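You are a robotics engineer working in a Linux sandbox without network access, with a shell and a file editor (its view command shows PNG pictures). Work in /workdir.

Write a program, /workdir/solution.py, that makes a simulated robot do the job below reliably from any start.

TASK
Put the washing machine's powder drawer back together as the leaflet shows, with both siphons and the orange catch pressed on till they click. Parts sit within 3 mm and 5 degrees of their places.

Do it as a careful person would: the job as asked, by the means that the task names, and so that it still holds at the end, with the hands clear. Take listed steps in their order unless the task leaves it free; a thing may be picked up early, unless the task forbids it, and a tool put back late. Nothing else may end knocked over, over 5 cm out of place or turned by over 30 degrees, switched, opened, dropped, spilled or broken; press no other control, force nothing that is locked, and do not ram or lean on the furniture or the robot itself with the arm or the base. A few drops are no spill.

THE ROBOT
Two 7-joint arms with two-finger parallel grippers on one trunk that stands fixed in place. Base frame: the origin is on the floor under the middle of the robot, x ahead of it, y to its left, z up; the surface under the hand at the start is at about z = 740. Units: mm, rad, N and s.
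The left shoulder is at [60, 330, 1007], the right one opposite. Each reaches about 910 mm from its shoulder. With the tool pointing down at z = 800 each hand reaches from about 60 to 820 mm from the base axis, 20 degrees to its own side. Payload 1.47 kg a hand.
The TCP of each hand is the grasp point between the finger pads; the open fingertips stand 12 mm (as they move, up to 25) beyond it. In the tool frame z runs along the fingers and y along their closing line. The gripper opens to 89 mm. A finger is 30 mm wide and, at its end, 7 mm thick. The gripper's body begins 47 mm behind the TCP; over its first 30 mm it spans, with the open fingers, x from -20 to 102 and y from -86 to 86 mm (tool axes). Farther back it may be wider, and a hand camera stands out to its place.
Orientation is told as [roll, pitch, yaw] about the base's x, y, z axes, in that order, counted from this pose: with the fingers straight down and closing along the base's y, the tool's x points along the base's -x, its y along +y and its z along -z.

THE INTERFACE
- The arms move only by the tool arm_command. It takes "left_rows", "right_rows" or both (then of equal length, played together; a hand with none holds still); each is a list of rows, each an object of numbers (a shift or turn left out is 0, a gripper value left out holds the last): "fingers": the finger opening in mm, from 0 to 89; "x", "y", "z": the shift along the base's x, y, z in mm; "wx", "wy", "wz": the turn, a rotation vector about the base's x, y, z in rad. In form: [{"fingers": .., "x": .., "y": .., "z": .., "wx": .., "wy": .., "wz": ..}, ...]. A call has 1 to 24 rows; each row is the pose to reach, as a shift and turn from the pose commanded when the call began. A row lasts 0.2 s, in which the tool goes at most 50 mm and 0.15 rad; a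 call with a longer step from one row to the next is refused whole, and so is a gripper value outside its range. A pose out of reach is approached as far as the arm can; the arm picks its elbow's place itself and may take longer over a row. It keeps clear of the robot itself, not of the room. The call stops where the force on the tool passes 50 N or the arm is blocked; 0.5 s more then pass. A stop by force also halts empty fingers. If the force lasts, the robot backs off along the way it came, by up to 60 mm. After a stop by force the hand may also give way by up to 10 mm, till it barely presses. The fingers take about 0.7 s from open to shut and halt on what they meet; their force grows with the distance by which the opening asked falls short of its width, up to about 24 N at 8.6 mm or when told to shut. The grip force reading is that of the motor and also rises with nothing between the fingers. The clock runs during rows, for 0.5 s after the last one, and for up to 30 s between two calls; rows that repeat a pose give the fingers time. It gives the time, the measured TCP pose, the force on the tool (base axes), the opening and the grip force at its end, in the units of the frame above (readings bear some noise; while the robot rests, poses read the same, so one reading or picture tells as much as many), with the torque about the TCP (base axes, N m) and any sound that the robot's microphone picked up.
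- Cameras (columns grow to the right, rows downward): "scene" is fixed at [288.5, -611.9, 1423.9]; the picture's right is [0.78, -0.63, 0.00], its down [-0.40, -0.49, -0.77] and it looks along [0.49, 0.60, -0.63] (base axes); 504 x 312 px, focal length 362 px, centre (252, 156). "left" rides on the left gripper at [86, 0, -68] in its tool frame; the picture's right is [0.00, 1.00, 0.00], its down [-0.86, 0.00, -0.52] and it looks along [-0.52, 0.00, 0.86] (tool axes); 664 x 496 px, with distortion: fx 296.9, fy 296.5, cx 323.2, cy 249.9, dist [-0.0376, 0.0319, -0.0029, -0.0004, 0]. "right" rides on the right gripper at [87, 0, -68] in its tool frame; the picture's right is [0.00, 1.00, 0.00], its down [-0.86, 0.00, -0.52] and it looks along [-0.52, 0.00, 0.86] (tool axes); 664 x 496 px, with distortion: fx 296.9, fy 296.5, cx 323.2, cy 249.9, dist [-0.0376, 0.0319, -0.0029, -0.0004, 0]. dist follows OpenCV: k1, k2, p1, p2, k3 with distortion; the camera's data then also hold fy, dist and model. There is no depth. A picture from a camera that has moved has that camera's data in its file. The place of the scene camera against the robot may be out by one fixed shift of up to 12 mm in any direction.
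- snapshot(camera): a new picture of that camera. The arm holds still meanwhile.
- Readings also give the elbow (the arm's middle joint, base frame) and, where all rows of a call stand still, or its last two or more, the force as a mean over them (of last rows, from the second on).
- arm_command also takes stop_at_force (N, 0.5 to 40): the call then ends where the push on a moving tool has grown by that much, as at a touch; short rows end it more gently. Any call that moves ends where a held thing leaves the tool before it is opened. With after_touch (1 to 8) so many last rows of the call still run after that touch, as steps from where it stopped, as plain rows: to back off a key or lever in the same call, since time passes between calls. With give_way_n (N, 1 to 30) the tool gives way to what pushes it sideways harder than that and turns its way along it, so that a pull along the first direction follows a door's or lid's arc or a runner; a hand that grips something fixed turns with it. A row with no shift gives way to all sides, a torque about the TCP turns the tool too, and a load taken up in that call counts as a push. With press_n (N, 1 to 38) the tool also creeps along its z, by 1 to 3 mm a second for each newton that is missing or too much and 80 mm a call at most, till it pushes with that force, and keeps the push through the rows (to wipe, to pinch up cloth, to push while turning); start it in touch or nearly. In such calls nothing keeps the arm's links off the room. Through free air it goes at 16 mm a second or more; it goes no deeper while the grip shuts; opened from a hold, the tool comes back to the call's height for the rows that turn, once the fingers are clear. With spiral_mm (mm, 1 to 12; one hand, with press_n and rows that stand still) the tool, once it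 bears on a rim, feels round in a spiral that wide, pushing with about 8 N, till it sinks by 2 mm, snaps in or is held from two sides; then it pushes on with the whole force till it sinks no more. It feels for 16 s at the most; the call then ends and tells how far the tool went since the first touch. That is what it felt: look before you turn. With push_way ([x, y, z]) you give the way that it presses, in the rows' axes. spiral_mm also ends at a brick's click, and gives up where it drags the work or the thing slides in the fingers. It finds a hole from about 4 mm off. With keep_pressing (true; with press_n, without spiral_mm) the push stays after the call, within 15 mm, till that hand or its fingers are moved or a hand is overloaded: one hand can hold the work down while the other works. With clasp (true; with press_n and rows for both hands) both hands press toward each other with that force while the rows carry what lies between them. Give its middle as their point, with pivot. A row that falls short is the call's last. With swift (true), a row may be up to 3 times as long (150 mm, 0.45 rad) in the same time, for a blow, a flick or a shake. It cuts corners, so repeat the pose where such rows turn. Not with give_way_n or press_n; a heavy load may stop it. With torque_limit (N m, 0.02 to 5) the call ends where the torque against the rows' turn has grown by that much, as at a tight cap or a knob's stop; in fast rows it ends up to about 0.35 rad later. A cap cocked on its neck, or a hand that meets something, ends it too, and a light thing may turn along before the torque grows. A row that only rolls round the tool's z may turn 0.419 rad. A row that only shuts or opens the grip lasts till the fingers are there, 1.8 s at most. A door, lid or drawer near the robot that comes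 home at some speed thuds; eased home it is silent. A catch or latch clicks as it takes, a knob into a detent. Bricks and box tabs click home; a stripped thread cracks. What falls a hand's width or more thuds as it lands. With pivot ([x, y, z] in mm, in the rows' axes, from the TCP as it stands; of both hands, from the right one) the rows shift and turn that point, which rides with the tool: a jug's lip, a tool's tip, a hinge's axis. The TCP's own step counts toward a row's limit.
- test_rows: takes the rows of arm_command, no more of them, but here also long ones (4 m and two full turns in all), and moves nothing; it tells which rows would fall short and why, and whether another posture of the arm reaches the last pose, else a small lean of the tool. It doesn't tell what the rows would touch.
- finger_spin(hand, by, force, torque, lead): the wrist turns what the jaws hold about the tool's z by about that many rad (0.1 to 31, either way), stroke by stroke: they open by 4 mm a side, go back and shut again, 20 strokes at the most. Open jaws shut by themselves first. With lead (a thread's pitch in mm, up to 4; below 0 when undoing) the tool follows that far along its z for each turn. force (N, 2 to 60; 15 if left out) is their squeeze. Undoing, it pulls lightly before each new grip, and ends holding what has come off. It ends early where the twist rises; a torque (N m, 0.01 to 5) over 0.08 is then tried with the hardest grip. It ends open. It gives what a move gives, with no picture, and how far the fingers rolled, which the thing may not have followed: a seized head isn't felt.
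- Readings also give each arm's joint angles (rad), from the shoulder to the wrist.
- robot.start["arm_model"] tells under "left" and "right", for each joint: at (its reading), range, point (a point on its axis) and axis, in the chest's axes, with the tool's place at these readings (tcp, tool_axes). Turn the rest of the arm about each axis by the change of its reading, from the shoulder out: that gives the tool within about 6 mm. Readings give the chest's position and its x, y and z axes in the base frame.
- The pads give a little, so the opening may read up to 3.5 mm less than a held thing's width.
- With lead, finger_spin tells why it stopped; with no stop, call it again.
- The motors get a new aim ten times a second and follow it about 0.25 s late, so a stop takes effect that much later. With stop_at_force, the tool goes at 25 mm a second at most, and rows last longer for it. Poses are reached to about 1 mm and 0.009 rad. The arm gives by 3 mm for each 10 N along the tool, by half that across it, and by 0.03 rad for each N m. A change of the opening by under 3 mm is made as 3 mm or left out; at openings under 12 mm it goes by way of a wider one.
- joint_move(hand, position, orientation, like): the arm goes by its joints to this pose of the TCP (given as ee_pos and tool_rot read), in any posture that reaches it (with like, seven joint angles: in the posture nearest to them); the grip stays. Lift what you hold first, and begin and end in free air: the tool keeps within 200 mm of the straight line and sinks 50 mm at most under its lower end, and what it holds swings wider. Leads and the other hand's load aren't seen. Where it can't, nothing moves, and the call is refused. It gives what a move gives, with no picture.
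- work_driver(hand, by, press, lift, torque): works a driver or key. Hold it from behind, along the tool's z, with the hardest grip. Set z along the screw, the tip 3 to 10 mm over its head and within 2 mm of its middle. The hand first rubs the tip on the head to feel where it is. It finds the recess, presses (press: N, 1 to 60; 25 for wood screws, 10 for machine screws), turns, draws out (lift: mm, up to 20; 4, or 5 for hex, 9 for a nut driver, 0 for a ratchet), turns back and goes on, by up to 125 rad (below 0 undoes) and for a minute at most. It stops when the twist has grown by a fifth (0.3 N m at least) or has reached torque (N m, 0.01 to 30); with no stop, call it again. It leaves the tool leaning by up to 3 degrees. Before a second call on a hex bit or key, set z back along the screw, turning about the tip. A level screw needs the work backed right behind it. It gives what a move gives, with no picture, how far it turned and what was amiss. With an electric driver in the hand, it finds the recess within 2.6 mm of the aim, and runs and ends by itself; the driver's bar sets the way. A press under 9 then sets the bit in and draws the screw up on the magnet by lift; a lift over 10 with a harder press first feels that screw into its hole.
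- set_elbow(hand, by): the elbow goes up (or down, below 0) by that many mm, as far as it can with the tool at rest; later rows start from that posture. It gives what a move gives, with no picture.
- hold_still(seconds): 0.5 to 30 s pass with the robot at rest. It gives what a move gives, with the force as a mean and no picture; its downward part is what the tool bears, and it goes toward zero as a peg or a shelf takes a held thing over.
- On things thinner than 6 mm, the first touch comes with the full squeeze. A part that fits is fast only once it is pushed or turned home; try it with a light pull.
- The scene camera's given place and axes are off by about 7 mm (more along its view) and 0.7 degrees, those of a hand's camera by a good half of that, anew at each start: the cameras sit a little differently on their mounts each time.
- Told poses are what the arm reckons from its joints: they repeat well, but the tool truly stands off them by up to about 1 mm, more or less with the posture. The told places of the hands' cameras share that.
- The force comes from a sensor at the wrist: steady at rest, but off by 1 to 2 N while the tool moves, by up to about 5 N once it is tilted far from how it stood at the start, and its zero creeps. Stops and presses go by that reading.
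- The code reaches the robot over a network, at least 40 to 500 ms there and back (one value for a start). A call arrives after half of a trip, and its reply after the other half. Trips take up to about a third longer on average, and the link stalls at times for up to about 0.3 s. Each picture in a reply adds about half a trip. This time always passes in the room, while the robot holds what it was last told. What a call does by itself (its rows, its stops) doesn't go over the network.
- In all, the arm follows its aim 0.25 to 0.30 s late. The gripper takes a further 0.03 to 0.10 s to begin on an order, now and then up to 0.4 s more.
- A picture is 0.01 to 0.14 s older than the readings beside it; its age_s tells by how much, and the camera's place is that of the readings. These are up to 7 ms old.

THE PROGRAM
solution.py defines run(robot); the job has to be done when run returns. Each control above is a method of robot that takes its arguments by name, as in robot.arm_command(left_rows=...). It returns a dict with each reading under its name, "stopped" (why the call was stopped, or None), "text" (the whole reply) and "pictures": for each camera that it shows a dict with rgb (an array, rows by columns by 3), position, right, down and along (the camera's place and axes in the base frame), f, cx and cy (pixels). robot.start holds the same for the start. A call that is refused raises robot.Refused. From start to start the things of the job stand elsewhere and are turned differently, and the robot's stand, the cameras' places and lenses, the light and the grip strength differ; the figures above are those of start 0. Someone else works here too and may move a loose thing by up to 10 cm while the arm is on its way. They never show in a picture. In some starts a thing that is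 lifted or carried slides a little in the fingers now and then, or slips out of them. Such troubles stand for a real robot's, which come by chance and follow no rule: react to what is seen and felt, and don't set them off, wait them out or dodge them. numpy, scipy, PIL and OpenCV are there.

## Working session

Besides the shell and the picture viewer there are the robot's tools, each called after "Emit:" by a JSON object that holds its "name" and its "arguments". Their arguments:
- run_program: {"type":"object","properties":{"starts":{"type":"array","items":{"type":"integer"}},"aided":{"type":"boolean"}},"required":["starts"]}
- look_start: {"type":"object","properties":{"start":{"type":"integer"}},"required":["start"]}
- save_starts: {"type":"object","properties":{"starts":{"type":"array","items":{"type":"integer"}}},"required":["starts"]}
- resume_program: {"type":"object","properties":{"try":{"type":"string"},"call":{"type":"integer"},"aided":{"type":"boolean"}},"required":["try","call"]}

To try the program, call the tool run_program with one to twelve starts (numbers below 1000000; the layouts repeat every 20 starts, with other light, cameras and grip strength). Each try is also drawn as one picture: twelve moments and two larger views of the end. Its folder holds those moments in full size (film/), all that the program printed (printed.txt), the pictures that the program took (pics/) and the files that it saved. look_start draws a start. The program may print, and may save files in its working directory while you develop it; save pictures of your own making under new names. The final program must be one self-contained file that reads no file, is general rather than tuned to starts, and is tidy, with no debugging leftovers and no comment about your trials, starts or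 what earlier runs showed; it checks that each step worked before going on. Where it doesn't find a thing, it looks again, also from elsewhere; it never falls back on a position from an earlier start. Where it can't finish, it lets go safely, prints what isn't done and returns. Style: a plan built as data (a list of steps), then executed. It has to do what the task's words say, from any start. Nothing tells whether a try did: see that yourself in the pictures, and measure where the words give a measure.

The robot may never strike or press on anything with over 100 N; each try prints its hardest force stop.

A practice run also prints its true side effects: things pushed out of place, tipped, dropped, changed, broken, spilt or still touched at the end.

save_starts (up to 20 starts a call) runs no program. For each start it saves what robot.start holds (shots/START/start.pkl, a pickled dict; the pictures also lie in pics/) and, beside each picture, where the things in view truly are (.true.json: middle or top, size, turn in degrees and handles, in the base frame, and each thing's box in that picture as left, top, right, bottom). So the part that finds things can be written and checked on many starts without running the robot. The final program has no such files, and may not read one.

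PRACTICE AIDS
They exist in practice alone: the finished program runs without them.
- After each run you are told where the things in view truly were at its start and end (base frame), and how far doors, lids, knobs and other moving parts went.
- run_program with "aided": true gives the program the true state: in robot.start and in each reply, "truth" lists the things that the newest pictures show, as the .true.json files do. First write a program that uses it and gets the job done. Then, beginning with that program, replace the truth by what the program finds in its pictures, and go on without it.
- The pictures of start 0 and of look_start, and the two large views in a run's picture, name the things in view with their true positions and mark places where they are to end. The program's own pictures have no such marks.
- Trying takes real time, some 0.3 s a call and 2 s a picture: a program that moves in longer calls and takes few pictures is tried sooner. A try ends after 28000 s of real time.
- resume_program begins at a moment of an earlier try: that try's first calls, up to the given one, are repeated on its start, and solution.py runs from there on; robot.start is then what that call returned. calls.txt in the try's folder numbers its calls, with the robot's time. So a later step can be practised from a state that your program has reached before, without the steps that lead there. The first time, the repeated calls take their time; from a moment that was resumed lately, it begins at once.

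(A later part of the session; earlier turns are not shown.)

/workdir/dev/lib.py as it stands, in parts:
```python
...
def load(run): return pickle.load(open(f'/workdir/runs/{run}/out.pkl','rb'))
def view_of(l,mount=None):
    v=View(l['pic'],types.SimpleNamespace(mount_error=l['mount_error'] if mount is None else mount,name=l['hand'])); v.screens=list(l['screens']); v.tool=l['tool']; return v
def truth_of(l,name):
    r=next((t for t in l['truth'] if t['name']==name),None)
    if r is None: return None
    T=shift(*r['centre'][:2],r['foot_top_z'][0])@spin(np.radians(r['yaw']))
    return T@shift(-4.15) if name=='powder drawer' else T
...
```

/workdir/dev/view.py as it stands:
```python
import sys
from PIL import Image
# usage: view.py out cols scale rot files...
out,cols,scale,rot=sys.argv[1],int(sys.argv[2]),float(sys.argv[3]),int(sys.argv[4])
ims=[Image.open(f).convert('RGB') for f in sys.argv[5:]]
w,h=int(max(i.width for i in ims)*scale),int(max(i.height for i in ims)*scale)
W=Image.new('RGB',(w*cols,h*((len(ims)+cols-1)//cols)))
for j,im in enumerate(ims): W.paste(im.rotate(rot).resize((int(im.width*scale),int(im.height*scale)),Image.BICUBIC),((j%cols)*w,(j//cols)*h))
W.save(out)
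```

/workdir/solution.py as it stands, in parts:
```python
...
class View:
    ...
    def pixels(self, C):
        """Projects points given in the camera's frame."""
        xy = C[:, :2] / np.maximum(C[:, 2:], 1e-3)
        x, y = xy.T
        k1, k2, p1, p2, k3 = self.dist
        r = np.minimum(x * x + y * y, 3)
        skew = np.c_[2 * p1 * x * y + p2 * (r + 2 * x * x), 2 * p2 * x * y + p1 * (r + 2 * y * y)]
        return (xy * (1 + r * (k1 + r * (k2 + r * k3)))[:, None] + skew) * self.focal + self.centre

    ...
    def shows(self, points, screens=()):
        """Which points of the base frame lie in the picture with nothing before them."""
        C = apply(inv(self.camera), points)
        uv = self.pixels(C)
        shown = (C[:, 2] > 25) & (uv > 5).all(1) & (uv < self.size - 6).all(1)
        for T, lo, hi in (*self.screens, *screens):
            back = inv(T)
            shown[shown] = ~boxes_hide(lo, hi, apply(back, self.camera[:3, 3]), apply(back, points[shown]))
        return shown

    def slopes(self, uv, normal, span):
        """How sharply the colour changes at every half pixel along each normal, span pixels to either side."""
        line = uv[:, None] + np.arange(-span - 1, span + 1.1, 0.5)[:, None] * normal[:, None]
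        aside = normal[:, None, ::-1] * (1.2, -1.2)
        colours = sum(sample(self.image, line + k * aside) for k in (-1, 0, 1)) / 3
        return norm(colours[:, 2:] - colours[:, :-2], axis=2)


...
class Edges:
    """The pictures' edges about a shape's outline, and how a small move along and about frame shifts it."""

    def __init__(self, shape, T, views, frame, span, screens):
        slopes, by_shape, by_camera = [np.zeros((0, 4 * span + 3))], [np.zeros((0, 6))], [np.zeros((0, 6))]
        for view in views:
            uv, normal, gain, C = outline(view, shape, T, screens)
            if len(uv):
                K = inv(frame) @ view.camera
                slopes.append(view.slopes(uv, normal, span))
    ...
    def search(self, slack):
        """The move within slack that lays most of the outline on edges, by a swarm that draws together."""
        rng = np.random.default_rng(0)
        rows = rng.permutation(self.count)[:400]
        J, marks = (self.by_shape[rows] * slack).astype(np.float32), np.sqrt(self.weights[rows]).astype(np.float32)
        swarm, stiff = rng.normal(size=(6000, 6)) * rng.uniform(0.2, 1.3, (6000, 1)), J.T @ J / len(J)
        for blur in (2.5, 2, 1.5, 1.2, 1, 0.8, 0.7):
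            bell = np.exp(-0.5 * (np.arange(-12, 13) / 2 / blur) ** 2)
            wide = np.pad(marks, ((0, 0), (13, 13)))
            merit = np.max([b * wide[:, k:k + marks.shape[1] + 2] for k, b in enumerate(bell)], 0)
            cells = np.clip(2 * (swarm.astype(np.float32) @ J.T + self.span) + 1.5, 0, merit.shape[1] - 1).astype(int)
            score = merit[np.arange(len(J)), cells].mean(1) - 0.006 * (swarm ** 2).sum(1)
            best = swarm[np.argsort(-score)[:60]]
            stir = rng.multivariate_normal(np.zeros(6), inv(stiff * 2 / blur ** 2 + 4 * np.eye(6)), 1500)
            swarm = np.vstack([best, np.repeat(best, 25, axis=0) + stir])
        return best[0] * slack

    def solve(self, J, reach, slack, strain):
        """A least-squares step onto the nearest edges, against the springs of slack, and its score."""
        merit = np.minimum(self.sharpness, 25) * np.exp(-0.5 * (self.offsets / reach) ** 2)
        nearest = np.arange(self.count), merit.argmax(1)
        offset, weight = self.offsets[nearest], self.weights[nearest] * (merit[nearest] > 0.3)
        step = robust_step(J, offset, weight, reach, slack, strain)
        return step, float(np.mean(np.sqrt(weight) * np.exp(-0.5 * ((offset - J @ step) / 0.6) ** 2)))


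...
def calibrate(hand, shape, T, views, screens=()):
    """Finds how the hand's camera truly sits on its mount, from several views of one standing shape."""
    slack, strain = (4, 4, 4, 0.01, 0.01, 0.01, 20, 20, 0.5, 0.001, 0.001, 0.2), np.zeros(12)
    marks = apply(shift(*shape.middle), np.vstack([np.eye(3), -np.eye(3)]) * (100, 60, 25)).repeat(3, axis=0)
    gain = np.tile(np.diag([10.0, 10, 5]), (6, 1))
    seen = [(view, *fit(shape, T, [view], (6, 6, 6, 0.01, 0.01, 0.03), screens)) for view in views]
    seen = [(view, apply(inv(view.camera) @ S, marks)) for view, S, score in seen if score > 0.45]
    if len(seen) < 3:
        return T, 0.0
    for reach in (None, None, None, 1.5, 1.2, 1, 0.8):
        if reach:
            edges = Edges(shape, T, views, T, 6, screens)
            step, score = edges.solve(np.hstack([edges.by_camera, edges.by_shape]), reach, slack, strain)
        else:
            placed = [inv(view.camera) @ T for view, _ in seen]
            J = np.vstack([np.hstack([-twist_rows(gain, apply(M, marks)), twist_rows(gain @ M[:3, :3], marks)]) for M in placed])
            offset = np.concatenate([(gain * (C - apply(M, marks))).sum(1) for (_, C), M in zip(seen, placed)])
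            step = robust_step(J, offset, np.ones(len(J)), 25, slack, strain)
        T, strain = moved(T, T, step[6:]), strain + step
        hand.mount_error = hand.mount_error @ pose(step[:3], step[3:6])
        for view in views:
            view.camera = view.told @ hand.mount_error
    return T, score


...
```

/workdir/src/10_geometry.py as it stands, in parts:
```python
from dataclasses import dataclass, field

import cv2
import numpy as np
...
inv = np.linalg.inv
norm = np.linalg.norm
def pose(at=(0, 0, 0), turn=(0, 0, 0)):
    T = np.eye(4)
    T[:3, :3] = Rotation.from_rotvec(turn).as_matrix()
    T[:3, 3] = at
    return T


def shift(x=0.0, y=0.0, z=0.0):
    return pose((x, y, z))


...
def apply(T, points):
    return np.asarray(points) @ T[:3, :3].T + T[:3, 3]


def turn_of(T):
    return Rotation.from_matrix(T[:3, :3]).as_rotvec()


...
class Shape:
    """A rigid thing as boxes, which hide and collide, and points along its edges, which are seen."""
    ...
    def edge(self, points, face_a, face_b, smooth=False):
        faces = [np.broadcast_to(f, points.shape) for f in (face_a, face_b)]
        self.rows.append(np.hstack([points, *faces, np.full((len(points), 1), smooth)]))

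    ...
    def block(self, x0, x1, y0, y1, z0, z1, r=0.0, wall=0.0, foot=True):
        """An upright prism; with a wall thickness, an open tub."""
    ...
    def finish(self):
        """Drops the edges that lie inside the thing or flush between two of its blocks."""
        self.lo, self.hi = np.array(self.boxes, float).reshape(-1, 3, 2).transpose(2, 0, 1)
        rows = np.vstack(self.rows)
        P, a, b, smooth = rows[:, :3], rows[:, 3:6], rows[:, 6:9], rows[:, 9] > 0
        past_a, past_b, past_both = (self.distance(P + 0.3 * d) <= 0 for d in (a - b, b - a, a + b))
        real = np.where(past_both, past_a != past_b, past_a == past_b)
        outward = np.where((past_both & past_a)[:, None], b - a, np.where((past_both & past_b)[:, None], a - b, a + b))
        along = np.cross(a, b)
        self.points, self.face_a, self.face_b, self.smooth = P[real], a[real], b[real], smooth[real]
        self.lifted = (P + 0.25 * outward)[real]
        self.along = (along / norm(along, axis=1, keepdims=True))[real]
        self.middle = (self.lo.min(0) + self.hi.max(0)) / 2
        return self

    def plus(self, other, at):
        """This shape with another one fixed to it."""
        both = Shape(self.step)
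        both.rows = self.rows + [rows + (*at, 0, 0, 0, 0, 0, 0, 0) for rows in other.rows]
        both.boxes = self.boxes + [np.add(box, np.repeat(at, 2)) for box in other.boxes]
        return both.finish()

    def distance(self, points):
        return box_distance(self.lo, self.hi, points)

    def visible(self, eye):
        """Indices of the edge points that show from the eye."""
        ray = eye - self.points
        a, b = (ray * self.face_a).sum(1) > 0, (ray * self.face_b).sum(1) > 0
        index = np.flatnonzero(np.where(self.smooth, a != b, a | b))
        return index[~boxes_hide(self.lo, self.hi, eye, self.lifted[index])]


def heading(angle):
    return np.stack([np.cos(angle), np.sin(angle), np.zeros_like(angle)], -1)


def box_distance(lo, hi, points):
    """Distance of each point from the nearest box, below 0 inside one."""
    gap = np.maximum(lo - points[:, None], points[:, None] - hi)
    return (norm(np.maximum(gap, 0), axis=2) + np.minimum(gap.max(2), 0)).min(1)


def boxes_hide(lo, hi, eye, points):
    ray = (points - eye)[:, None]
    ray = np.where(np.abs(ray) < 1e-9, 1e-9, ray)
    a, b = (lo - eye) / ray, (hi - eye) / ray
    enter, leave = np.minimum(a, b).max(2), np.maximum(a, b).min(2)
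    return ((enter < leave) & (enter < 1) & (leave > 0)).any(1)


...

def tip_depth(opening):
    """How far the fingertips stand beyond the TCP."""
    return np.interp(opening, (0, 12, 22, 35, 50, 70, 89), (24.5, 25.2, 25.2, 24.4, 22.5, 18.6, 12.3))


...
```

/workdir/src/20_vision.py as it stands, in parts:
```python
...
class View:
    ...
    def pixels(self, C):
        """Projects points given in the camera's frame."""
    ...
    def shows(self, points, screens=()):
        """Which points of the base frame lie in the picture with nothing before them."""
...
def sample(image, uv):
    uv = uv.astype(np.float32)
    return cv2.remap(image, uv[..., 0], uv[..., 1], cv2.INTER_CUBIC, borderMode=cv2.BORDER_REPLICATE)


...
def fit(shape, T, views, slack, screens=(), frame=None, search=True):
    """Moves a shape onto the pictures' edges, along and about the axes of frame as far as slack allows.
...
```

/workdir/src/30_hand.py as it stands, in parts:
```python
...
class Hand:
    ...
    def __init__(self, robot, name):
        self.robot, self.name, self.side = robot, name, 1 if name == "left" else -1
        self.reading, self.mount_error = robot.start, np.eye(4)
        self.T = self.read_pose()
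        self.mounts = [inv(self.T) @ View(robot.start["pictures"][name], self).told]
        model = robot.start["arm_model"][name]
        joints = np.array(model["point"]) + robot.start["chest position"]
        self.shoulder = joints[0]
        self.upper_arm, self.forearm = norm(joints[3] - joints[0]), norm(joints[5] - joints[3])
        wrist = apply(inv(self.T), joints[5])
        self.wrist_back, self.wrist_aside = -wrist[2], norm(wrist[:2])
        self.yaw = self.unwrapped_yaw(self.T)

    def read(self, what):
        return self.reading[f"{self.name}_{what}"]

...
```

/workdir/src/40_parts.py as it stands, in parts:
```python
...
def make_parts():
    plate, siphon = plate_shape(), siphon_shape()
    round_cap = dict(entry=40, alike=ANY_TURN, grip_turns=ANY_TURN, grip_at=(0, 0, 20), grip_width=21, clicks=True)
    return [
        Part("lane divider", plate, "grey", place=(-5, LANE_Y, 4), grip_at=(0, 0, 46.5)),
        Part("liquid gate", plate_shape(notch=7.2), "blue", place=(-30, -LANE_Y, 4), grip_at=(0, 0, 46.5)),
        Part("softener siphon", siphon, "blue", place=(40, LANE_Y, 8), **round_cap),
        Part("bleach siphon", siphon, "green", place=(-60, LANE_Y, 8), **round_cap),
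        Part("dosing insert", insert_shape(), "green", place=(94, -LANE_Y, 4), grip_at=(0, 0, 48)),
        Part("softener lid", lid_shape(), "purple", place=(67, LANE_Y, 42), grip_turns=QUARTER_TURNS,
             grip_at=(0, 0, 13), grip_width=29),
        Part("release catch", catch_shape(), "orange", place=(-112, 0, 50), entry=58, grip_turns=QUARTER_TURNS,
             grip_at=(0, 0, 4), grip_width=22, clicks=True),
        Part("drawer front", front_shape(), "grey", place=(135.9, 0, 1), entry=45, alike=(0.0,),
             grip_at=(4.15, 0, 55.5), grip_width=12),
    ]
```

```bash
cd /workdir; cat > /tmp/a.py <<'E'
exec(open('/workdir/dev/lib.py').read())
parts={p.name:p for p in make_parts()}
def lc(c): c=np.asarray(c,float)+3; return np.stack([np.log(c[...,0]/c[...,1]),np.log(c[...,2]/c[...,1])],-1)
for r in('010_start2','010_start3','010_start4','011_start20','011_start21','011_start25','011_start26','011_start27','011_start28','011_start29','011_start30'):
    L=load(r)
    for hn in('left','right'):
        M=next(l for l in L[::-1] if l['hand']==hn)['mount_error']
        l=[l for l in L if l['tag']=='survey' and l['hand']==hn][1]; v=view_of(l,M)
        def col(P):
            P=P[v.shows(P)]
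            if len(P)==0: return np.full(3,np.nan)
            return np.median(sample(v.image,v.pixels(apply(inv(v.camera),P))[None])[0],0)
        g=np.mgrid[380:760:10,-300:300:10].reshape(2,-1).T; P=np.c_[g,np.full(len(g),740)]; P=P[v.shows(P)]; c=sample(v.image,v.pixels(apply(inv(v.camera),P))[None])[0]; k=lc(c); w=np.median(c[(k[:,0]-k[:,1])>.2],0)
        f=np.median(np.vstack([v.rgb[400:440,130:160].reshape(-1,3),v.rgb[400:440,490:520].reshape(-1,3)]),0)
        s=f'{r[4:]:8s}{hn[0]} wood {w.round()} {lc(w).round(2)} fing {f} {(lc(f)-lc(w)).round(2)}'
        for n,pts in(('powder drawer',np.mgrid[20:110:5,-45:-20:5,4:5].reshape(3,-1).T),('blue parts tray',np.mgrid[-100:100:10,-100:100:10,4:5].reshape(3,-1).T),('teal parts tray',np.mgrid[-100:100:10,-100:100:10,4:5].reshape(3,-1).T)):
            T=truth_of(l,n); s+=f' {n[:4]} {(lc(col(apply(T,pts)))-lc(w)).round(2)}' if T is not None else ''
        print(s)
E
python3 /tmp/a.py
```

```text
start2  l wood [189. 166. 136.] [ 0.13 -0.2 ] fing [32. 30. 28.] [-0.07  0.13] powd [-0.1   0.17] blue [-0.31  0.37]
start2  r wood [183. 160. 129.] [ 0.13 -0.21] fing [28. 26. 24.] [-0.06  0.14] powd [-0.11  0.17] blue [-0.35  0.39] teal [-0.41  0.28]
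start3  l wood [208. 183. 149.] [ 0.12 -0.2 ] fing [44. 40. 35.] [-0.04  0.08] powd [-0.11  0.17] blue [-0.29  0.37]
start3  r wood [174. 153. 124.] [ 0.13 -0.2 ] fing [30. 28. 24.] [-0.06  0.07] powd [-0.11  0.17] blue [-0.35  0.39] teal [-0.37  0.28]
start4  l wood [170. 152. 129.] [ 0.11 -0.16] fing [32. 31. 31.] [-0.08  0.16] powd [-0.11  0.17] blue [-0.34  0.33]
start4  r wood [198. 161. 124.] [ 0.2  -0.25] fing [36. 30. 24.] [-0.04  0.05] powd [-0.1   0.19] blue [-0.34  0.41] teal [-0.28  0.3 ]
start20 l wood [215. 187. 149.] [ 0.14 -0.22] fing [36. 33. 29.] [-0.06  0.11] powd [-0.11  0.17] blue [-0.32  0.37]
start20 r wood [204. 176. 138.] [ 0.14 -0.24] fing [32. 30. 25.] [-0.09  0.08] powd [-0.11  0.17] blue [-0.35  0.4 ] teal [-0.41  0.23]
start21 l wood [197. 169. 135.] [ 0.16 -0.21] fing [41. 36. 32.] [-0.03  0.11] powd [-0.11  0.17] blue [-0.33  0.34]
start21 r wood [198. 176. 146.] [ 0.12 -0.18] fing [49. 45. 40.] [-0.04  0.07] powd [-0.1   0.17] blue [-0.33  0.37] teal [-0.39  0.27]
start25 l wood [195. 164. 128.] [ 0.17 -0.24] fing [45. 38. 32.] [-0.01  0.08] powd [-0.1   0.16] blue [-0.27  0.4 ] teal [-0.32  0.39]
start25 r wood [171. 149. 116.] [ 0.14 -0.24] fing [35. 31. 26.] [-0.03  0.08] powd [-0.11  0.18] blue [-0.34  0.4 ] teal [-0.21  0.31]
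start26 l wood [202. 180. 147.] [ 0.11 -0.2 ] fing [36. 34. 31.] [-0.06  0.12] powd [-0.1   0.17] blue [-0.32  0.36]
start26 r wood [189. 169. 135.] [ 0.11 -0.22] fing [36. 34. 29.] [-0.06  0.08] powd [-0.11  0.17] blue [-0.35  0.4 ] teal [-0.34  0.33]
start27 l wood [203. 177. 139.] [ 0.13 -0.24] fing [26. 25. 23.] [-0.1   0.16] powd [-0.1   0.17] blue [-0.31  0.37] teal [-0.48  0.24]
start27 r wood [200. 171. 133.] [ 0.15 -0.24] fing [32. 30. 27.] [-0.09  0.15] powd [-0.1   0.17] blue [-0.34  0.39] teal [-0.3   0.28]
start28 l wood [175. 150. 118.] [ 0.15 -0.24] fing [36. 32. 27.] [-0.04  0.08] powd [-0.1   0.17] blue [-0.35  0.4 ] teal [-0.31  0.25]
start28 r wood [209. 180. 140.] [ 0.15 -0.24] fing [40. 35. 29.] [-0.03  0.07] powd [-0.1   0.17] blue [-0.3   0.35] teal [-0.19  0.42]
start29 l wood [180. 161. 132.] [ 0.11 -0.19] fing [32. 30. 27.] [-0.05  0.1 ] powd [-0.1   0.17] blue [-0.35  0.38]
start29 r wood [204. 179. 149.] [ 0.13 -0.18] fing [46. 42. 39.] [-0.04  0.11] powd [-0.11  0.19] blue [-0.35  0.41] teal [-0.23  0.34]
start30 l wood [211. 175. 131.] [ 0.19 -0.28] fing [38. 32. 26.] [-0.03  0.09] powd [-0.1   0.17] blue [-0.3   0.37]
start30 r wood [181. 156. 123.] [ 0.15 -0.23] fing [21. 19. 17.] [-0.06  0.14] powd [-0.11  0.2 ] blue [-0.34  0.4 ] teal [-0.36  0.35]
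```

```bash
cd /workdir; cat > /tmp/a.py <<'E'
exec(open('/workdir/dev/lib.py').read())
parts={p.name:p for p in make_parts()}
def chroma(v):
    c=np.log(v.image+4); k=c[...,::2]-c[...,1:2]; wood=(np.abs(k-(.14,-.22))<.11).all(2)&(v.image[...,1]>90)
    return k-np.median(k[wood],0)+(.105,-.17) if wood.mean()>.03 else None
rng=np.random.default_rng(0); data={}
def surf(S,n=300):
    b=rng.integers(len(S.lo),size=n); P=S.lo[b]+(S.hi[b]-S.lo[b])*rng.uniform(.2,.8,(n,3)); return P
for r in('010_start2','010_start3','010_start4','011_start20','011_start21','011_start25','011_start26','011_start27','011_start28','011_start29','011_start30'):
    L=load(r)
    for l in L:
        t=l['tag'].split(' ',1)
        if t[0] not in('see','survey','calib'): continue
        M=next(x for x in L[::-1] if x['hand']==l['hand'])['mount_error']; v=view_of(l,M); k=chroma(v)
        if k is None: continue
        def add(n,P,scr=()):
            P=P[v.shows(P,scr)]
            if len(P): uv=v.pixels(apply(inv(v.camera),P))[None]; data.setdefault(n,[]).append(np.c_[sample(k.astype(np.float32),uv)[0],sample(v.image,uv)[0][:,1]][:60])
        scr=[(truth_of(l,n),p.shape.lo-4,p.shape.hi+4) for n,p in parts.items() if truth_of(l,n) is not None]
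        if t[0]=='see':
            p=parts[t[1]]; T,q=fit(p.shape,truth_of(l,t[1]),[v],(2,2,1,.003,.003,.02)); P=surf(p.shape); P=P[P[:,2]>(22 if 'gate' in t[1] or 'divider' in t[1] else 0)]
            add(t[1],apply(T,P))
            n='blue parts tray' if t[1] in('liquid gate','softener siphon','release catch','bleach siphon','lane divider') else 'teal parts tray'
            if truth_of(l,n) is not None: add(n,apply(truth_of(l,n),np.c_[rng.uniform(-95,95,200),rng.uniform(-95,20,200),np.full(200,4)] if 'blue' in n else np.c_[rng.uniform(-100,45,200),rng.uniform(-100,100,200),np.full(200,4)]),scr)
        if t[0]=='calib':
            T=truth_of(l,'powder drawer'); add('drawer',apply(T,np.c_[rng.uniform(-100,110,60),rng.uniform(-55,-5,60),np.full(60,30)])); add('wood',apply(T,np.c_[rng.uniform(-100,110,60),rng.uniform(-200,-120,60),np.full(60,0)]))
im=np.full((800,900,3),255,np.uint8); X=lambda k:(int(450+k[0]*330),int(380-k[1]*280))
for g in np.arange(-1.25,1.3,.25):
    cv2.line(im,X((g,-1.5)),X((g,1.4)),(225,225,225)); cv2.line(im,X((-1.4,g)),X((1.4,g)),(225,225,225)); cv2.putText(im,f'{g}',(X((g,0))[0]-12,795),0,.4,(0,0,0)); cv2.putText(im,f'{g}',(0,X((0,g))[1]),0,.4,(0,0,0))
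cols={'wood':(200,170,90),'drawer':(170,170,170),'drawer front':(100,100,100),'blue parts tray':(110,200,255),'teal parts tray':(0,190,170),'lane divider':(0,0,0),'liquid gate':(0,0,255),'softener siphon':(60,90,200),'bleach siphon':(0,200,0),'dosing insert':(0,110,0),'softener lid':(170,0,220),'release catch':(255,110,0)}
for n,c in cols.items():
    d=np.vstack(data[n]); d=d[d[:,2]>18]; print(n,np.percentile(d[:,:2],(5,50,95),axis=0).T.round(2).tolist())
    for k in d[rng.permutation(len(d))[:700]]: cv2.circle(im,X(k),1,c,-1)
cv2.imwrite('/tmp/o.png',im[...,::-1])
E
python3 /tmp/a.py
```

```text
wood [[0.1, 0.11, 0.14], [-0.22, -0.17, -0.15]]
drawer [[-0.01, 0.0, 0.03], [-0.05, -0.01, 0.03]]
drawer front [[-0.09, -0.03, -0.0], [-0.06, -0.04, 0.04]]
blue parts tray [[-0.25, -0.22, -0.19], [0.19, 0.21, 0.23]]
teal parts tray [[-0.48, -0.41, -0.36], [-0.0, 0.04, 0.05]]
lane divider [[-0.09, -0.06, -0.02], [0.05, 0.09, 0.14]]
liquid gate [[-0.65, -0.56, -0.48], [0.49, 0.53, 0.57]]
softener siphon [[-0.78, -0.67, -0.48], [0.49, 0.57, 0.63]]
bleach siphon [[-0.93, -0.8, -0.6], [-0.58, -0.45, -0.35]]
dosing insert [[-1.37, -0.95, -0.67], [-0.99, -0.67, -0.37]]
softener lid [[-0.32, 0.33, 0.42], [0.07, 0.63, 0.76]]
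release catch [[0.48, 0.6, 0.64], [-1.06, -0.88, -0.64]]
```

View /tmp/o.png

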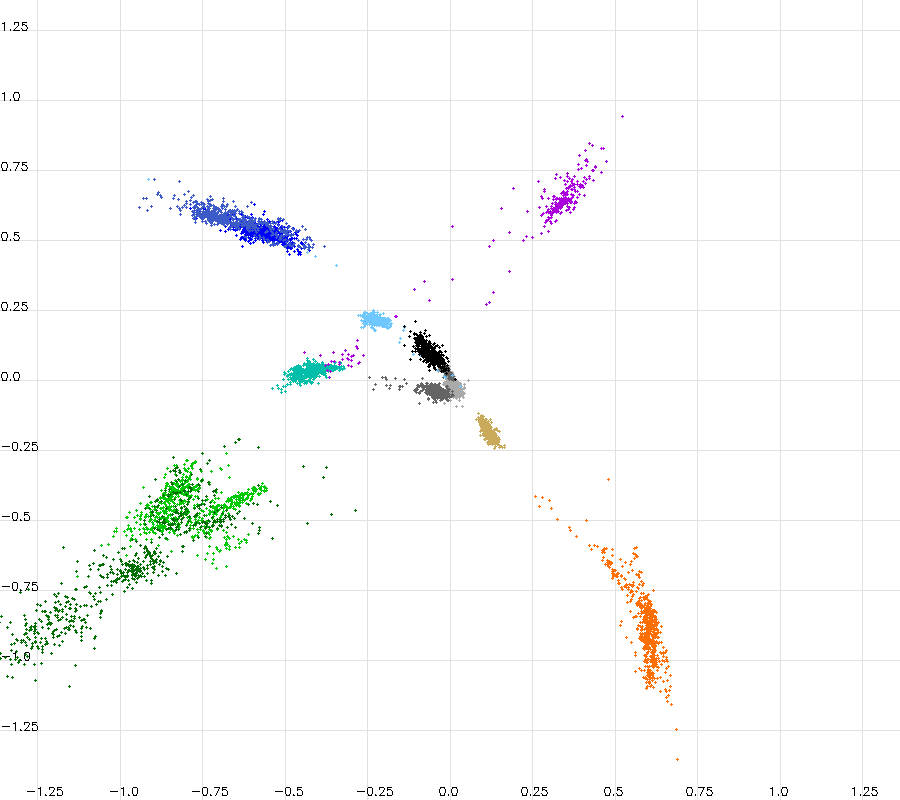

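```bash
cd /workdir; cat > src/20_vision.py <<'E'
# ---------------------------------------------------------------- pictures

# Each colour is a stretch in the plane of log(red / green) and log(blue / green).
COLOURS = {
    "wood": ((0.09, -0.15), (0.2, -0.3)), "grey": ((0.0, -0.03), (-0.07, 0.1)),
    "pale blue": ((-0.2, 0.19), (-0.26, 0.23)), "teal": ((-0.27, 0.03), (-1.0, 0.05)),
    "blue": ((-0.1, 0.29), (-1.2, 0.85)), "green": ((-0.25, -0.17), (-1.6, -1.1)),
    "purple": ((0.07, 0.22), (0.5, 0.95)), "orange": ((0.35, -0.45), (0.75, -1.3)),
    "yellow": ((0.12, -0.55), (0.3, -1.6)),
}


class View:
    """One picture, rid of its lens's distortion, with what may hide things in it."""

    def __init__(self, picture, hand=None):
        self.hand, self.screens, self.told = hand, [], np.eye(4)
        self.told[:3] = np.transpose([picture[key] for key in ("right", "down", "along", "position")])
        self.told = pose(self.told[:3, 3], turn_of(self.told))
        self.focal, self.centre = picture["f"], np.array([picture["cx"], picture["cy"]])
        self.size = np.array(picture["rgb"].shape[1::-1])
        lens, pinhole = (np.array([[self.focal, 0, self.centre[0]], [0, fy, self.centre[1]], [0, 0, 1.0]])
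                         for fy in (picture.get("fy", self.focal), self.focal))
        maps = cv2.initUndistortRectifyMap(lens, np.array(picture.get("dist", np.zeros(5)), float), None, pinhole,
                                           tuple(self.size), cv2.CV_32FC1)
        self.image = cv2.GaussianBlur(sample(picture["rgb"].astype(np.float32), np.dstack(maps)), (0, 0), 0.6).clip(0, 255)

    @property
    def camera(self):
        return self.told @ self.hand.mount_error if self.hand else self.told

    def pixels(self, C):
        """Projects points given in the camera's frame."""
        return C[..., :2] / np.maximum(C[..., 2:], 1.0) * self.focal + self.centre

    def inside(self, uv):
        return ((uv > 6) & (uv < self.size - 7)).all(-1)

    def cells(self, uv):
        """Row and column of the nearest pixel."""
        return tuple((uv[..., k] + 0.5).clip(0, self.size[k] - 1).astype(int) for k in (1, 0))

    def shows(self, points, screens=()):
        """Which points of the base frame lie in the picture with nothing before them."""
        camera = self.camera
        shown = self.inside(self.pixels(apply(inv(camera), points)))
        for T, shape in (*self.screens, *screens):
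            back = inv(T)
            shown[shown] = ~boxes_hide(shape.lo, shape.hi, apply(back, camera[:3, 3]), apply(back, points[shown]))
        return shown

    @cached_property
    def labels(self):
        """The nearest of COLOURS for each pixel, with the light's tint taken from the wooden top."""
        logs = np.log(self.image + 4)
        chroma = logs[..., ::2] - logs[..., 1:2]
        wood = (np.abs(chroma - (0.14, -0.22)) < 0.11).all(2) & (self.image[..., 1] > 90)
        chroma -= (np.median(chroma[wood], 0) if wood.mean() > 0.03 else np.array([0.14, -0.22])) - (0.105, -0.17)
        distances = []
        for a, b in np.array(list(COLOURS.values()), np.float32):
            t = ((chroma - a) @ (b - a) / ((b - a) @ (b - a))).clip(0, 1)
            distances.append(norm(chroma - a - t[..., None] * (b - a), axis=2))
        return np.argmin(distances, 0)

    def mask(self, colour):
        return self.labels == list(COLOURS).index(colour)

    @cached_property
    def contours(self):
        """The edge pixels, and which of eight directions each one faces."""
        soft = cv2.GaussianBlur(255 * (self.image / 255) ** 0.7, (0, 0), 0.6)
        dx, dy = cv2.Sobel(soft, -1, 1, 0), cv2.Sobel(soft, -1, 0, 1)
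        angle = np.arctan2(2 * (dx * dy).sum(2), (dx * dx - dy * dy).sum(2)) / 2
        return cv2.Canny(soft.astype(np.uint8), 14, 28, L2gradient=True) > 0, angle * 8 / np.pi % 8

    def slopes(self, uv, normal, span):
        """How sharply the colour changes at every half pixel along each normal, span pixels to either side."""
        line = uv[:, None] + np.arange(-span - 1, span + 1.1, 0.5)[:, None] * normal[:, None]
        aside = normal[:, None, ::-1] * (1.2, -1.2)
        colours = sum(sample(self.image, line + k * aside) for k in (-1, 0, 1)) / 3
        return norm(colours[:, 2:] - colours[:, :-2], axis=2)

    def edge_terms(self, C, along):
        """For edge points in the camera's frame: pixel, normal, pixels per mm across it, foreshortening."""
        xy = C[..., :2] / C[..., 2:]
        tangent = along[..., :2] - xy * along[..., 2:]
        length = norm(tangent, axis=-1, keepdims=True) + 1e-9
        normal = tangent[..., ::-1] / length * np.array([1, -1], C.dtype)
        gain = np.concatenate([normal, -(normal * xy).sum(-1, keepdims=True)], -1) * self.focal / C[..., 2:]
        return self.pixels(C), normal, gain, length[..., 0]

    def outline(self, shape, T, screens=()):
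        """Pixel, normal, pixels per mm and place in the camera's frame of the shape's edge points that show."""
        M = inv(self.camera) @ T
        index = shape.visible(inv(M)[:3, 3])
        index = index[self.shows(apply(T, shape.lifted[index]), screens)]
        C = apply(M, shape.points[index])
        *terms, length = self.edge_terms(C, shape.along[index] @ M[:3, :3].T)
        return [term[length > 0.25] for term in (*terms, C)]


def sample(image, uv):
    uv = uv.astype(np.float32)
    return cv2.remap(image, uv[..., 0], uv[..., 1], cv2.INTER_CUBIC, borderMode=cv2.BORDER_REPLICATE)


# ---------------------------------------------------------------- fitting a shape near a known pose


def twist_rows(gain, points):
    return np.concatenate([gain, np.cross(points, gain)], -1)


class Edges:
    """The pictures' edges about a shape's outline, and how a small move along and about frame shifts it."""

    def __init__(self, shape, T, views, frame, span, screens):
        slopes, by_shape, by_camera = [np.zeros((0, 4 * span + 3))], [np.zeros((0, 6))], [np.zeros((0, 6))]
        for view in views:
            uv, normal, gain, C = view.outline(shape, T, screens)
            if len(uv):
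                K = inv(frame) @ view.camera
                slopes.append(view.slopes(uv, normal, span))
                by_shape.append(twist_rows(gain @ K[:3, :3].T, apply(K, C)))
                by_camera.append(-twist_rows(gain, C))
        slope, self.by_shape, self.by_camera = np.vstack(slopes), np.vstack(by_shape), np.vstack(by_camera)
        before, at, after = slope[:, :-2], slope[:, 1:-1], slope[:, 2:]
        self.span, self.count, self.sharpness = span, len(slope), at * ((at > before) & (at >= after))
        between = (self.sharpness > 0) * 0.25 * (before - after) / np.minimum(before - 2 * at + after, -1e-6)
        self.offsets = np.arange(-span, span + 0.1, 0.5) + between
        self.weights = np.clip((self.sharpness - 2) / 7, 0, 1)

    def search(self, slack):
        """The move within slack that lays most of the outline on edges, by a swarm that draws together."""
        rng = np.random.default_rng(0)
        rows = rng.permutation(self.count)[:400]
        J, marks = (self.by_shape[rows] * slack).astype(np.float32), np.sqrt(self.weights[rows]).astype(np.float32)
        swarm, stiff = rng.normal(size=(6000, 6)) * rng.uniform(0.2, 1.3, (6000, 1)), J.T @ J / len(J)
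        wide = np.pad(marks, ((0, 0), (13, 13)))
        for blur in (2.5, 2, 1.5, 1.2, 1, 0.8, 0.7):
            bell = np.exp(-0.5 * (np.arange(-12, 13) / 2 / blur) ** 2)
            merit = np.max([b * wide[:, k:k + marks.shape[1] + 2] for k, b in enumerate(bell)], 0)
            cells = np.clip(2 * (swarm.astype(np.float32) @ J.T + self.span) + 1.5, 0, merit.shape[1] - 1).astype(int)
            score = merit[np.arange(len(J)), cells].mean(1) - 0.006 * (swarm ** 2).sum(1)
            best = swarm[np.argsort(-score)[:60]]
            stir = rng.multivariate_normal(np.zeros(6), inv(stiff * 2 / blur ** 2 + 4 * np.eye(6)), 1500)
            swarm = np.vstack([best, np.repeat(best, 25, axis=0) + stir])
        return best[0] * slack

    def solve(self, J, reach, slack, strain):
        """A least-squares step onto the nearest edges, against the springs of slack, and its score."""
        merit = np.minimum(self.sharpness, 25) * np.exp(-0.5 * (self.offsets / reach) ** 2)
        nearest = np.arange(self.count), merit.argmax(1)
        offset, weight = self.offsets[nearest], self.weights[nearest] * (merit[nearest] > 0.3)
        step = robust_step(J, offset, weight, reach, slack, strain)
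        return step, float(np.mean(np.sqrt(weight) * np.exp(-0.5 * ((offset - J @ step) / 0.6) ** 2)))


def robust_step(J, offset, weight, reach, slack, strain):
    springs, step = np.diag(np.asarray(slack, float) ** -2), np.zeros(J.shape[1])
    for _ in range(3):
        w = weight / (1 + ((offset - J @ step) / (0.45 * reach)) ** 2)
        step = np.linalg.solve(J.T @ (J * w[:, None]) + springs, J.T @ (w * offset) - springs @ strain)
    return step


def moved(T, frame, step):
    return frame @ pose(step[:3], step[3:]) @ inv(frame) @ T


@dataclass
class Sighting:
    T: np.ndarray
    score: float = 0.0  # the share of the outline that lies on edges
    count: int = 0      # how many points of the outline show


def fit(shape, T, views, slack, screens=(), frame=None, search=True):
    """Moves a shape onto the pictures' edges, as far along and about the axes of frame as slack allows."""
    frame, strain = shift(*apply(T, shape.middle)) if frame is None else frame, np.zeros(6)
    for reach in (None, 1.5, 1.2, 1, 0.8)[0 if search else 1:]:
        edges = Edges(shape, T, views, frame, 6 if reach else 45, screens)
        if edges.count < 20:
            return Sighting(T)
        step, score = edges.solve(edges.by_shape, reach, slack, strain) if reach else (edges.search(slack), 0.0)
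        T, strain = moved(T, frame, step), strain + step
    return Sighting(T, score, edges.count)


def calibrate(hand, shape, T, views, screens):
    """Finds how the hand's camera truly sits on its mount, from several views of one standing shape."""
    slack, strain = (4, 4, 4, 0.01, 0.01, 0.01, 20, 20, 0.5, 0.001, 0.001, 0.2), np.zeros(12)
    marks = (shape.middle + np.vstack([np.eye(3), -np.eye(3)]) * (100, 60, 25)).repeat(3, axis=0)
    gain = np.tile(np.diag([10.0, 10, 5]), (6, 1))
    seen = [(view, fit(shape, T, [view], (6, 6, 6, 0.01, 0.01, 0.03), screens)) for view in views]
    seen = [(view, apply(inv(view.camera) @ found.T, marks)) for view, found in seen if found.score > 0.45]
    if len(seen) < 3:
        return Sighting(T)
    for reach in (None, None, None, 1.5, 1.2, 1, 0.8):
        if reach:
            edges = Edges(shape, T, views, T, 6, screens)
            step, score = edges.solve(np.hstack([edges.by_camera, edges.by_shape]), reach, slack, strain)
        else:
            placed = [inv(view.camera) @ T for view, _ in seen]
            J = np.block([[-twist_rows(gain, apply(M, marks)), twist_rows(gain @ M[:3, :3], marks)] for M in placed])
            offset = np.concatenate([(gain * (C - apply(M, marks))).sum(1) for (_, C), M in zip(seen, placed)])
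            step = robust_step(J, offset, np.ones(len(J)), 25, slack, strain)
        T, strain = moved(T, T, step[6:]), strain + step
        hand.mount_error = hand.mount_error @ pose(step[:3], step[3:6])
    return Sighting(T, score, edges.count)


# ---------------------------------------------------------------- finding a thing anywhere in a region


class Clues:
    """What one picture offers for a thing of one colour, leaving out the edges of the things known."""

    def __init__(self, view, colour, known):
        self.view, self.back, self.mask = view, inv(view.camera), view.mask(colour)
        edges, facing = view.contours
        taken = np.zeros(edges.shape, np.uint8)
        for T, shape in known:
            uv, normal, gain, _ = view.outline(shape, T)
            run = normal[:, ::-1] * (1, -1) * norm(gain[:, :2], axis=1, keepdims=True) * shape.step * 0.6
            cv2.polylines(taken, np.stack([uv - run, uv + run], 1).round().astype(np.int32), False, 1, 2)
        solid = cv2.morphologyEx(self.mask.astype(np.uint8), cv2.MORPH_OPEN, np.ones((2, 2)))
        edges = edges & (cv2.dilate(solid, np.ones((5, 5))) > 0) & (taken == 0)
        self.far = np.stack([cv2.distanceTransform(
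            (~(edges & (np.abs((facing - k + 4) % 8 - 4) < 1.1))).astype(np.uint8), cv2.DIST_L2, 5).clip(0, 99)
            for k in range(8)])

    def nearness(self, points, tolerance):
        """How near to an edge each point of the base frame appears, and whether it is in the picture."""
        C = apply(self.back, points)
        uv = self.view.pixels(C)
        far = self.far.min(0)[self.view.cells(uv)] * C[:, 2] / self.view.focal
        return np.exp(-0.5 * (far / tolerance) ** 2), self.view.inside(uv)

    def match(self, shape, poses, tolerance, pull):
        """For many poses at once: outline on edges, outline in view, filling in colour, filling in view, pull."""
        view, M = self.view, (self.back @ poses).astype(np.float32)
        turn, at = M[:, :3, :3].transpose(0, 2, 1), M[:, None, :3, 3]
        index = shape.outlines[((-(turn @ M[:, :3, 3:])[..., 0] - shape.middle) @ DIRECTIONS.T).argmax(1)]
        C = shape.points.astype(np.float32)[index] @ turn + at
        uv, normal, gain, _ = view.edge_terms(C, shape.along.astype(np.float32)[index] @ turn)
        facing = np.round(np.arctan2(normal[..., 1], normal[..., 0]) * 8 / np.pi).astype(int) % 8
        far, shown = self.far[(facing, *view.cells(uv))], view.inside(uv)
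        weight = shown / (1 + (far * C[..., 2] / view.focal / tolerance) ** 2)
        filling = view.pixels(shape.filling.astype(np.float32) @ turn + at)
        within = view.inside(filling)
        sums = [weight.sum(1), shown.sum(1), (self.mask[view.cells(filling)] & within).sum(1), within.sum(1)]
        if pull:
            behind, ahead = (self.far[(facing, *view.cells(uv + k * normal))] for k in (-1.5, 1.5))
            middle = shape.middle @ turn + at[:, 0]
            J = twist_rows(gain @ self.back[:3, :3], (C - middle[:, None]) @ self.back[:3, :3])
            weighted = (J * weight[..., None] ** 2).transpose(0, 2, 1)
            sums += [weighted @ J, weighted @ (far * np.clip((behind - ahead) / 2, -1, 1))[..., None]]
        return sums


def judge(clues, shape, poses, tolerance, slack=None):
    """Scores many poses; with slack, also pulls each one a step toward the edges."""
    chunks = np.array_split(poses, len(poses) // 3000 + 1)
    sums = [[sum(terms) for terms in zip(*(c.match(shape, chunk, tolerance, slack is not None) for c in clues))]
            for chunk in chunks]
    on_edges, outline, coloured, filling, *pull = (np.concatenate(terms) for terms in zip(*sums))
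    score = on_edges / (outline + 20) * (0.3 + 0.7 * coloured / (filling + 1))
    if pull:
        step = np.linalg.solve(pull[0] + np.diag(np.asarray(slack, float) ** -2), pull[1])[..., 0]
        middle, poses = poses[:, :3, :3] @ shape.middle + poses[:, :3, 3], poses.copy()
        poses[:, :3, :3] = Rotation.from_rotvec(step[:, 3:]).as_matrix() @ poses[:, :3, :3]
        poses[:, :3, 3] = middle + step[:, :3] - poses[:, :3, :3] @ shape.middle
    return score, poses


def guesses(thing, clues, region, rests, count):
    """Random poses that put some edge of the thing where all pictures have one: on its rests, or else any."""
    rng, shape = np.random.default_rng(0), thing.shape
    spots, weight = rng.uniform(*region, (300000, 3)), 1.0
    for clue in clues:
        near, shown = clue.nearness(spots, 2 + shape.radius / 20)
        weight = weight * np.where(shown, near + 0.01, 0.1)
    spots = spots[rng.choice(len(spots), count, p=weight / weight.sum())]
    poses = np.tile(np.eye(4), (count, 1, 1))
    if rests:
        poses[:, :3, :3] = Rotation.from_rotvec(rng.uniform(0, 2 * np.pi, (count, 1)) * (0, 0, 1)).as_matrix()
        poses = poses @ np.array(rests)[rng.integers(len(rests), size=count)]
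    else:
        poses[:, :3, :3] = Rotation.from_quat(rng.normal(size=(count, 4))).as_matrix()
    touch = (poses[:, :3, :3] @ shape.points[rng.integers(len(shape.points), size=count), :, None])[..., 0]
    free = slice(2 if rests else 3)
    poses[:, free, 3] = (spots - touch)[:, free]
    return poses


def find(thing, views, region, known, rests, slack):
    """The likeliest pose of a thing within a region, among the known things, from a swarm of guesses."""
    shape, clues = thing.shape, [Clues(view, thing.colour, known) for view in views]
    poses, reach = guesses(thing, clues, region, rests, 30000 if rests else 90000), 2 + shape.radius / 8
    rounds = [(1.0, 2500), (1.0, 2500), (0.7, 1500), (0.7, 1000), (0.5, 600), (0.5, 400), (0.3, 400), (0.3, 300), (0.2, 200)]
    for number, (share, keep) in enumerate(rounds):
        score, poses = judge(clues, shape, poses, max(reach * share, 1.2), np.multiply(slack, 0.5) if number else None)
        poses = poses[np.argsort(-score)[:keep]]
    finalists = []
    for T in poses:
        if len(finalists) < 5 and all(thing.apart(T, other) > 3 + shape.radius / 10 for other in finalists):
            finalists.append(T)
    finalists += [T for T in (finalists[0] @ flip for flip in thing.mistaken_for) if not rests or any(
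        np.allclose(T[2, :3], rest[2, :3], atol=0.3) for rest in rests)]
    near = np.minimum(slack, (2, 2, 2, 0.04, 0.04, 0.04))
    return max((weigh(thing, fit(shape, T, views, near, known), views, known) for T in finalists), key=evidence)


def weigh(thing, sighting, views, known):
    """Marks a sighting down where the colour is wrong or the thing would sink into another one."""
    filling, hits = apply(sighting.T, thing.shape.filling), []
    for view in views:
        shown = filling[view.shows(filling, known)]
        hits += list(view.mask(thing.colour)[view.cells(view.pixels(apply(inv(view.camera), shown)))])
    sighting.score *= min(1.0, 0.2 + 1.1 * np.mean(hits)) if hits else 0.0
    return sighting


def evidence(sighting):
    return (sighting.score - 0.3) * np.sqrt(sighting.count) if sighting.score > 0.3 else sighting.score - 0.3


E
python3 - <<'E'
s=open('/workdir/src/10_geometry.py').read()
s=s.replace("from dataclasses import dataclass, field\n","from dataclasses import dataclass\nfrom functools import cache, cached_property\n")
s=s.replace("""        self.rows.append(np.hstack([points, *faces, np.full((len(points), 1), smooth)]))""","""        self.rows.append(np.hstack([points, *faces, np.tile((smooth, self.step), (len(points), 1))]))""")
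s=s.replace("rows + (*at, 0, 0, 0, 0, 0, 0, 0) for","rows + np.pad(at, (0, 8)) for")
s=s.replace("""        self.lifted = (P""","""        self.spacing = rows[real, 10]
        self.lifted = (P""")
s=s.replace("""        self.middle = (self.lo.min(0) + self.hi.max(0)) / 2
        return self
""","""        self.middle = (self.lo.min(0) + self.hi.max(0)) / 2
        self.radius = norm(self.hi.max(0) - self.middle)
        self.corners = np.concatenate([np.where(c, self.lo, self.hi) for c in np.ndindex(2, 2, 2)])
        return self

    @cached_property
    def filling(self):
        \"\"\"Points spread through the inside.\"\"\"
        rng, size = np.random.default_rng(0), self.hi - self.lo
        box = rng.choice(len(size), 24, p=size.prod(1) / size.prod(1).sum())
        return self.lo[box] + size[box] * rng.uniform(0.1, 0.9, (24, 3))

    @cached_property
    def outlines(self):
        \"\"\"For each of DIRECTIONS, edge points spread evenly over the outline seen from there.\"\"\"
        table = []
        for direction in DIRECTIONS:
            index = self.visible(self.middle + 400 * direction)
            run = np.cumsum(self.spacing[index] * norm(np.cross(self.along[index], direction), axis=1))
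            table.append(index[np.searchsorted(run, (np.arange(40) + 0.5) / 40 * run[-1])])
        return np.array(table)
""")
s=s.replace("""def box_distance""","""DIRECTIONS = np.array([np.sqrt(1 - z * z) * heading(2.39996 * k) + (0, 0, z)
                       for k, z in enumerate(np.linspace(-0.99, 0.99, 120))])


def box_distance""")
s=s.replace("def tip_depth","""def tray_shape(half_depth):
    return Shape(5).block(-120, 120, -half_depth, half_depth, 0, 11.5, r=10, wall=4)


def blue_tray_shape():
    s = tray_shape(110)
    s.step = 2.5
    for x in (-70, 0):
        s.block(x - 5.5, x + 5.5, 11.75, 78.25, 4, 18, wall=3)
    return s.finish()


def teal_tray_shape():
    s = tray_shape(120)
    return s.block(51, 54.3, -90, 90, 4, 10).block(75.7, 79, -90, 90, 4, 10).finish()


def leaflet_shape():
    return Shape(8).block(-210, 210, 0, 3, 0, 297).finish()


def tub_shape():
    return Shape(6).block(-150, 150, -100, 100, 0, 90, r=20, wall=5).finish()


def tip_depth""")
open('/workdir/src/10_geometry.py','w').write(s)
E
python3 - <<'E'
import json,glob
for s in(4,8):
    for t in json.load(open(glob.glob(f'/workdir/shots/{s}/pics/*scene.true.json')[0])):
        if isinstance(t,dict) and ('tub' in t['name'] or 'leaflet' in t['name']): print(t)
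E
python3 dev/view.py /tmp/o.png 2 1.25 0 shots/4/pics/*scene.png shots/8/pics/*scene.png shots/15/pics/*scene.png shots/10/pics/*scene.png
```

```text
(no output)
```

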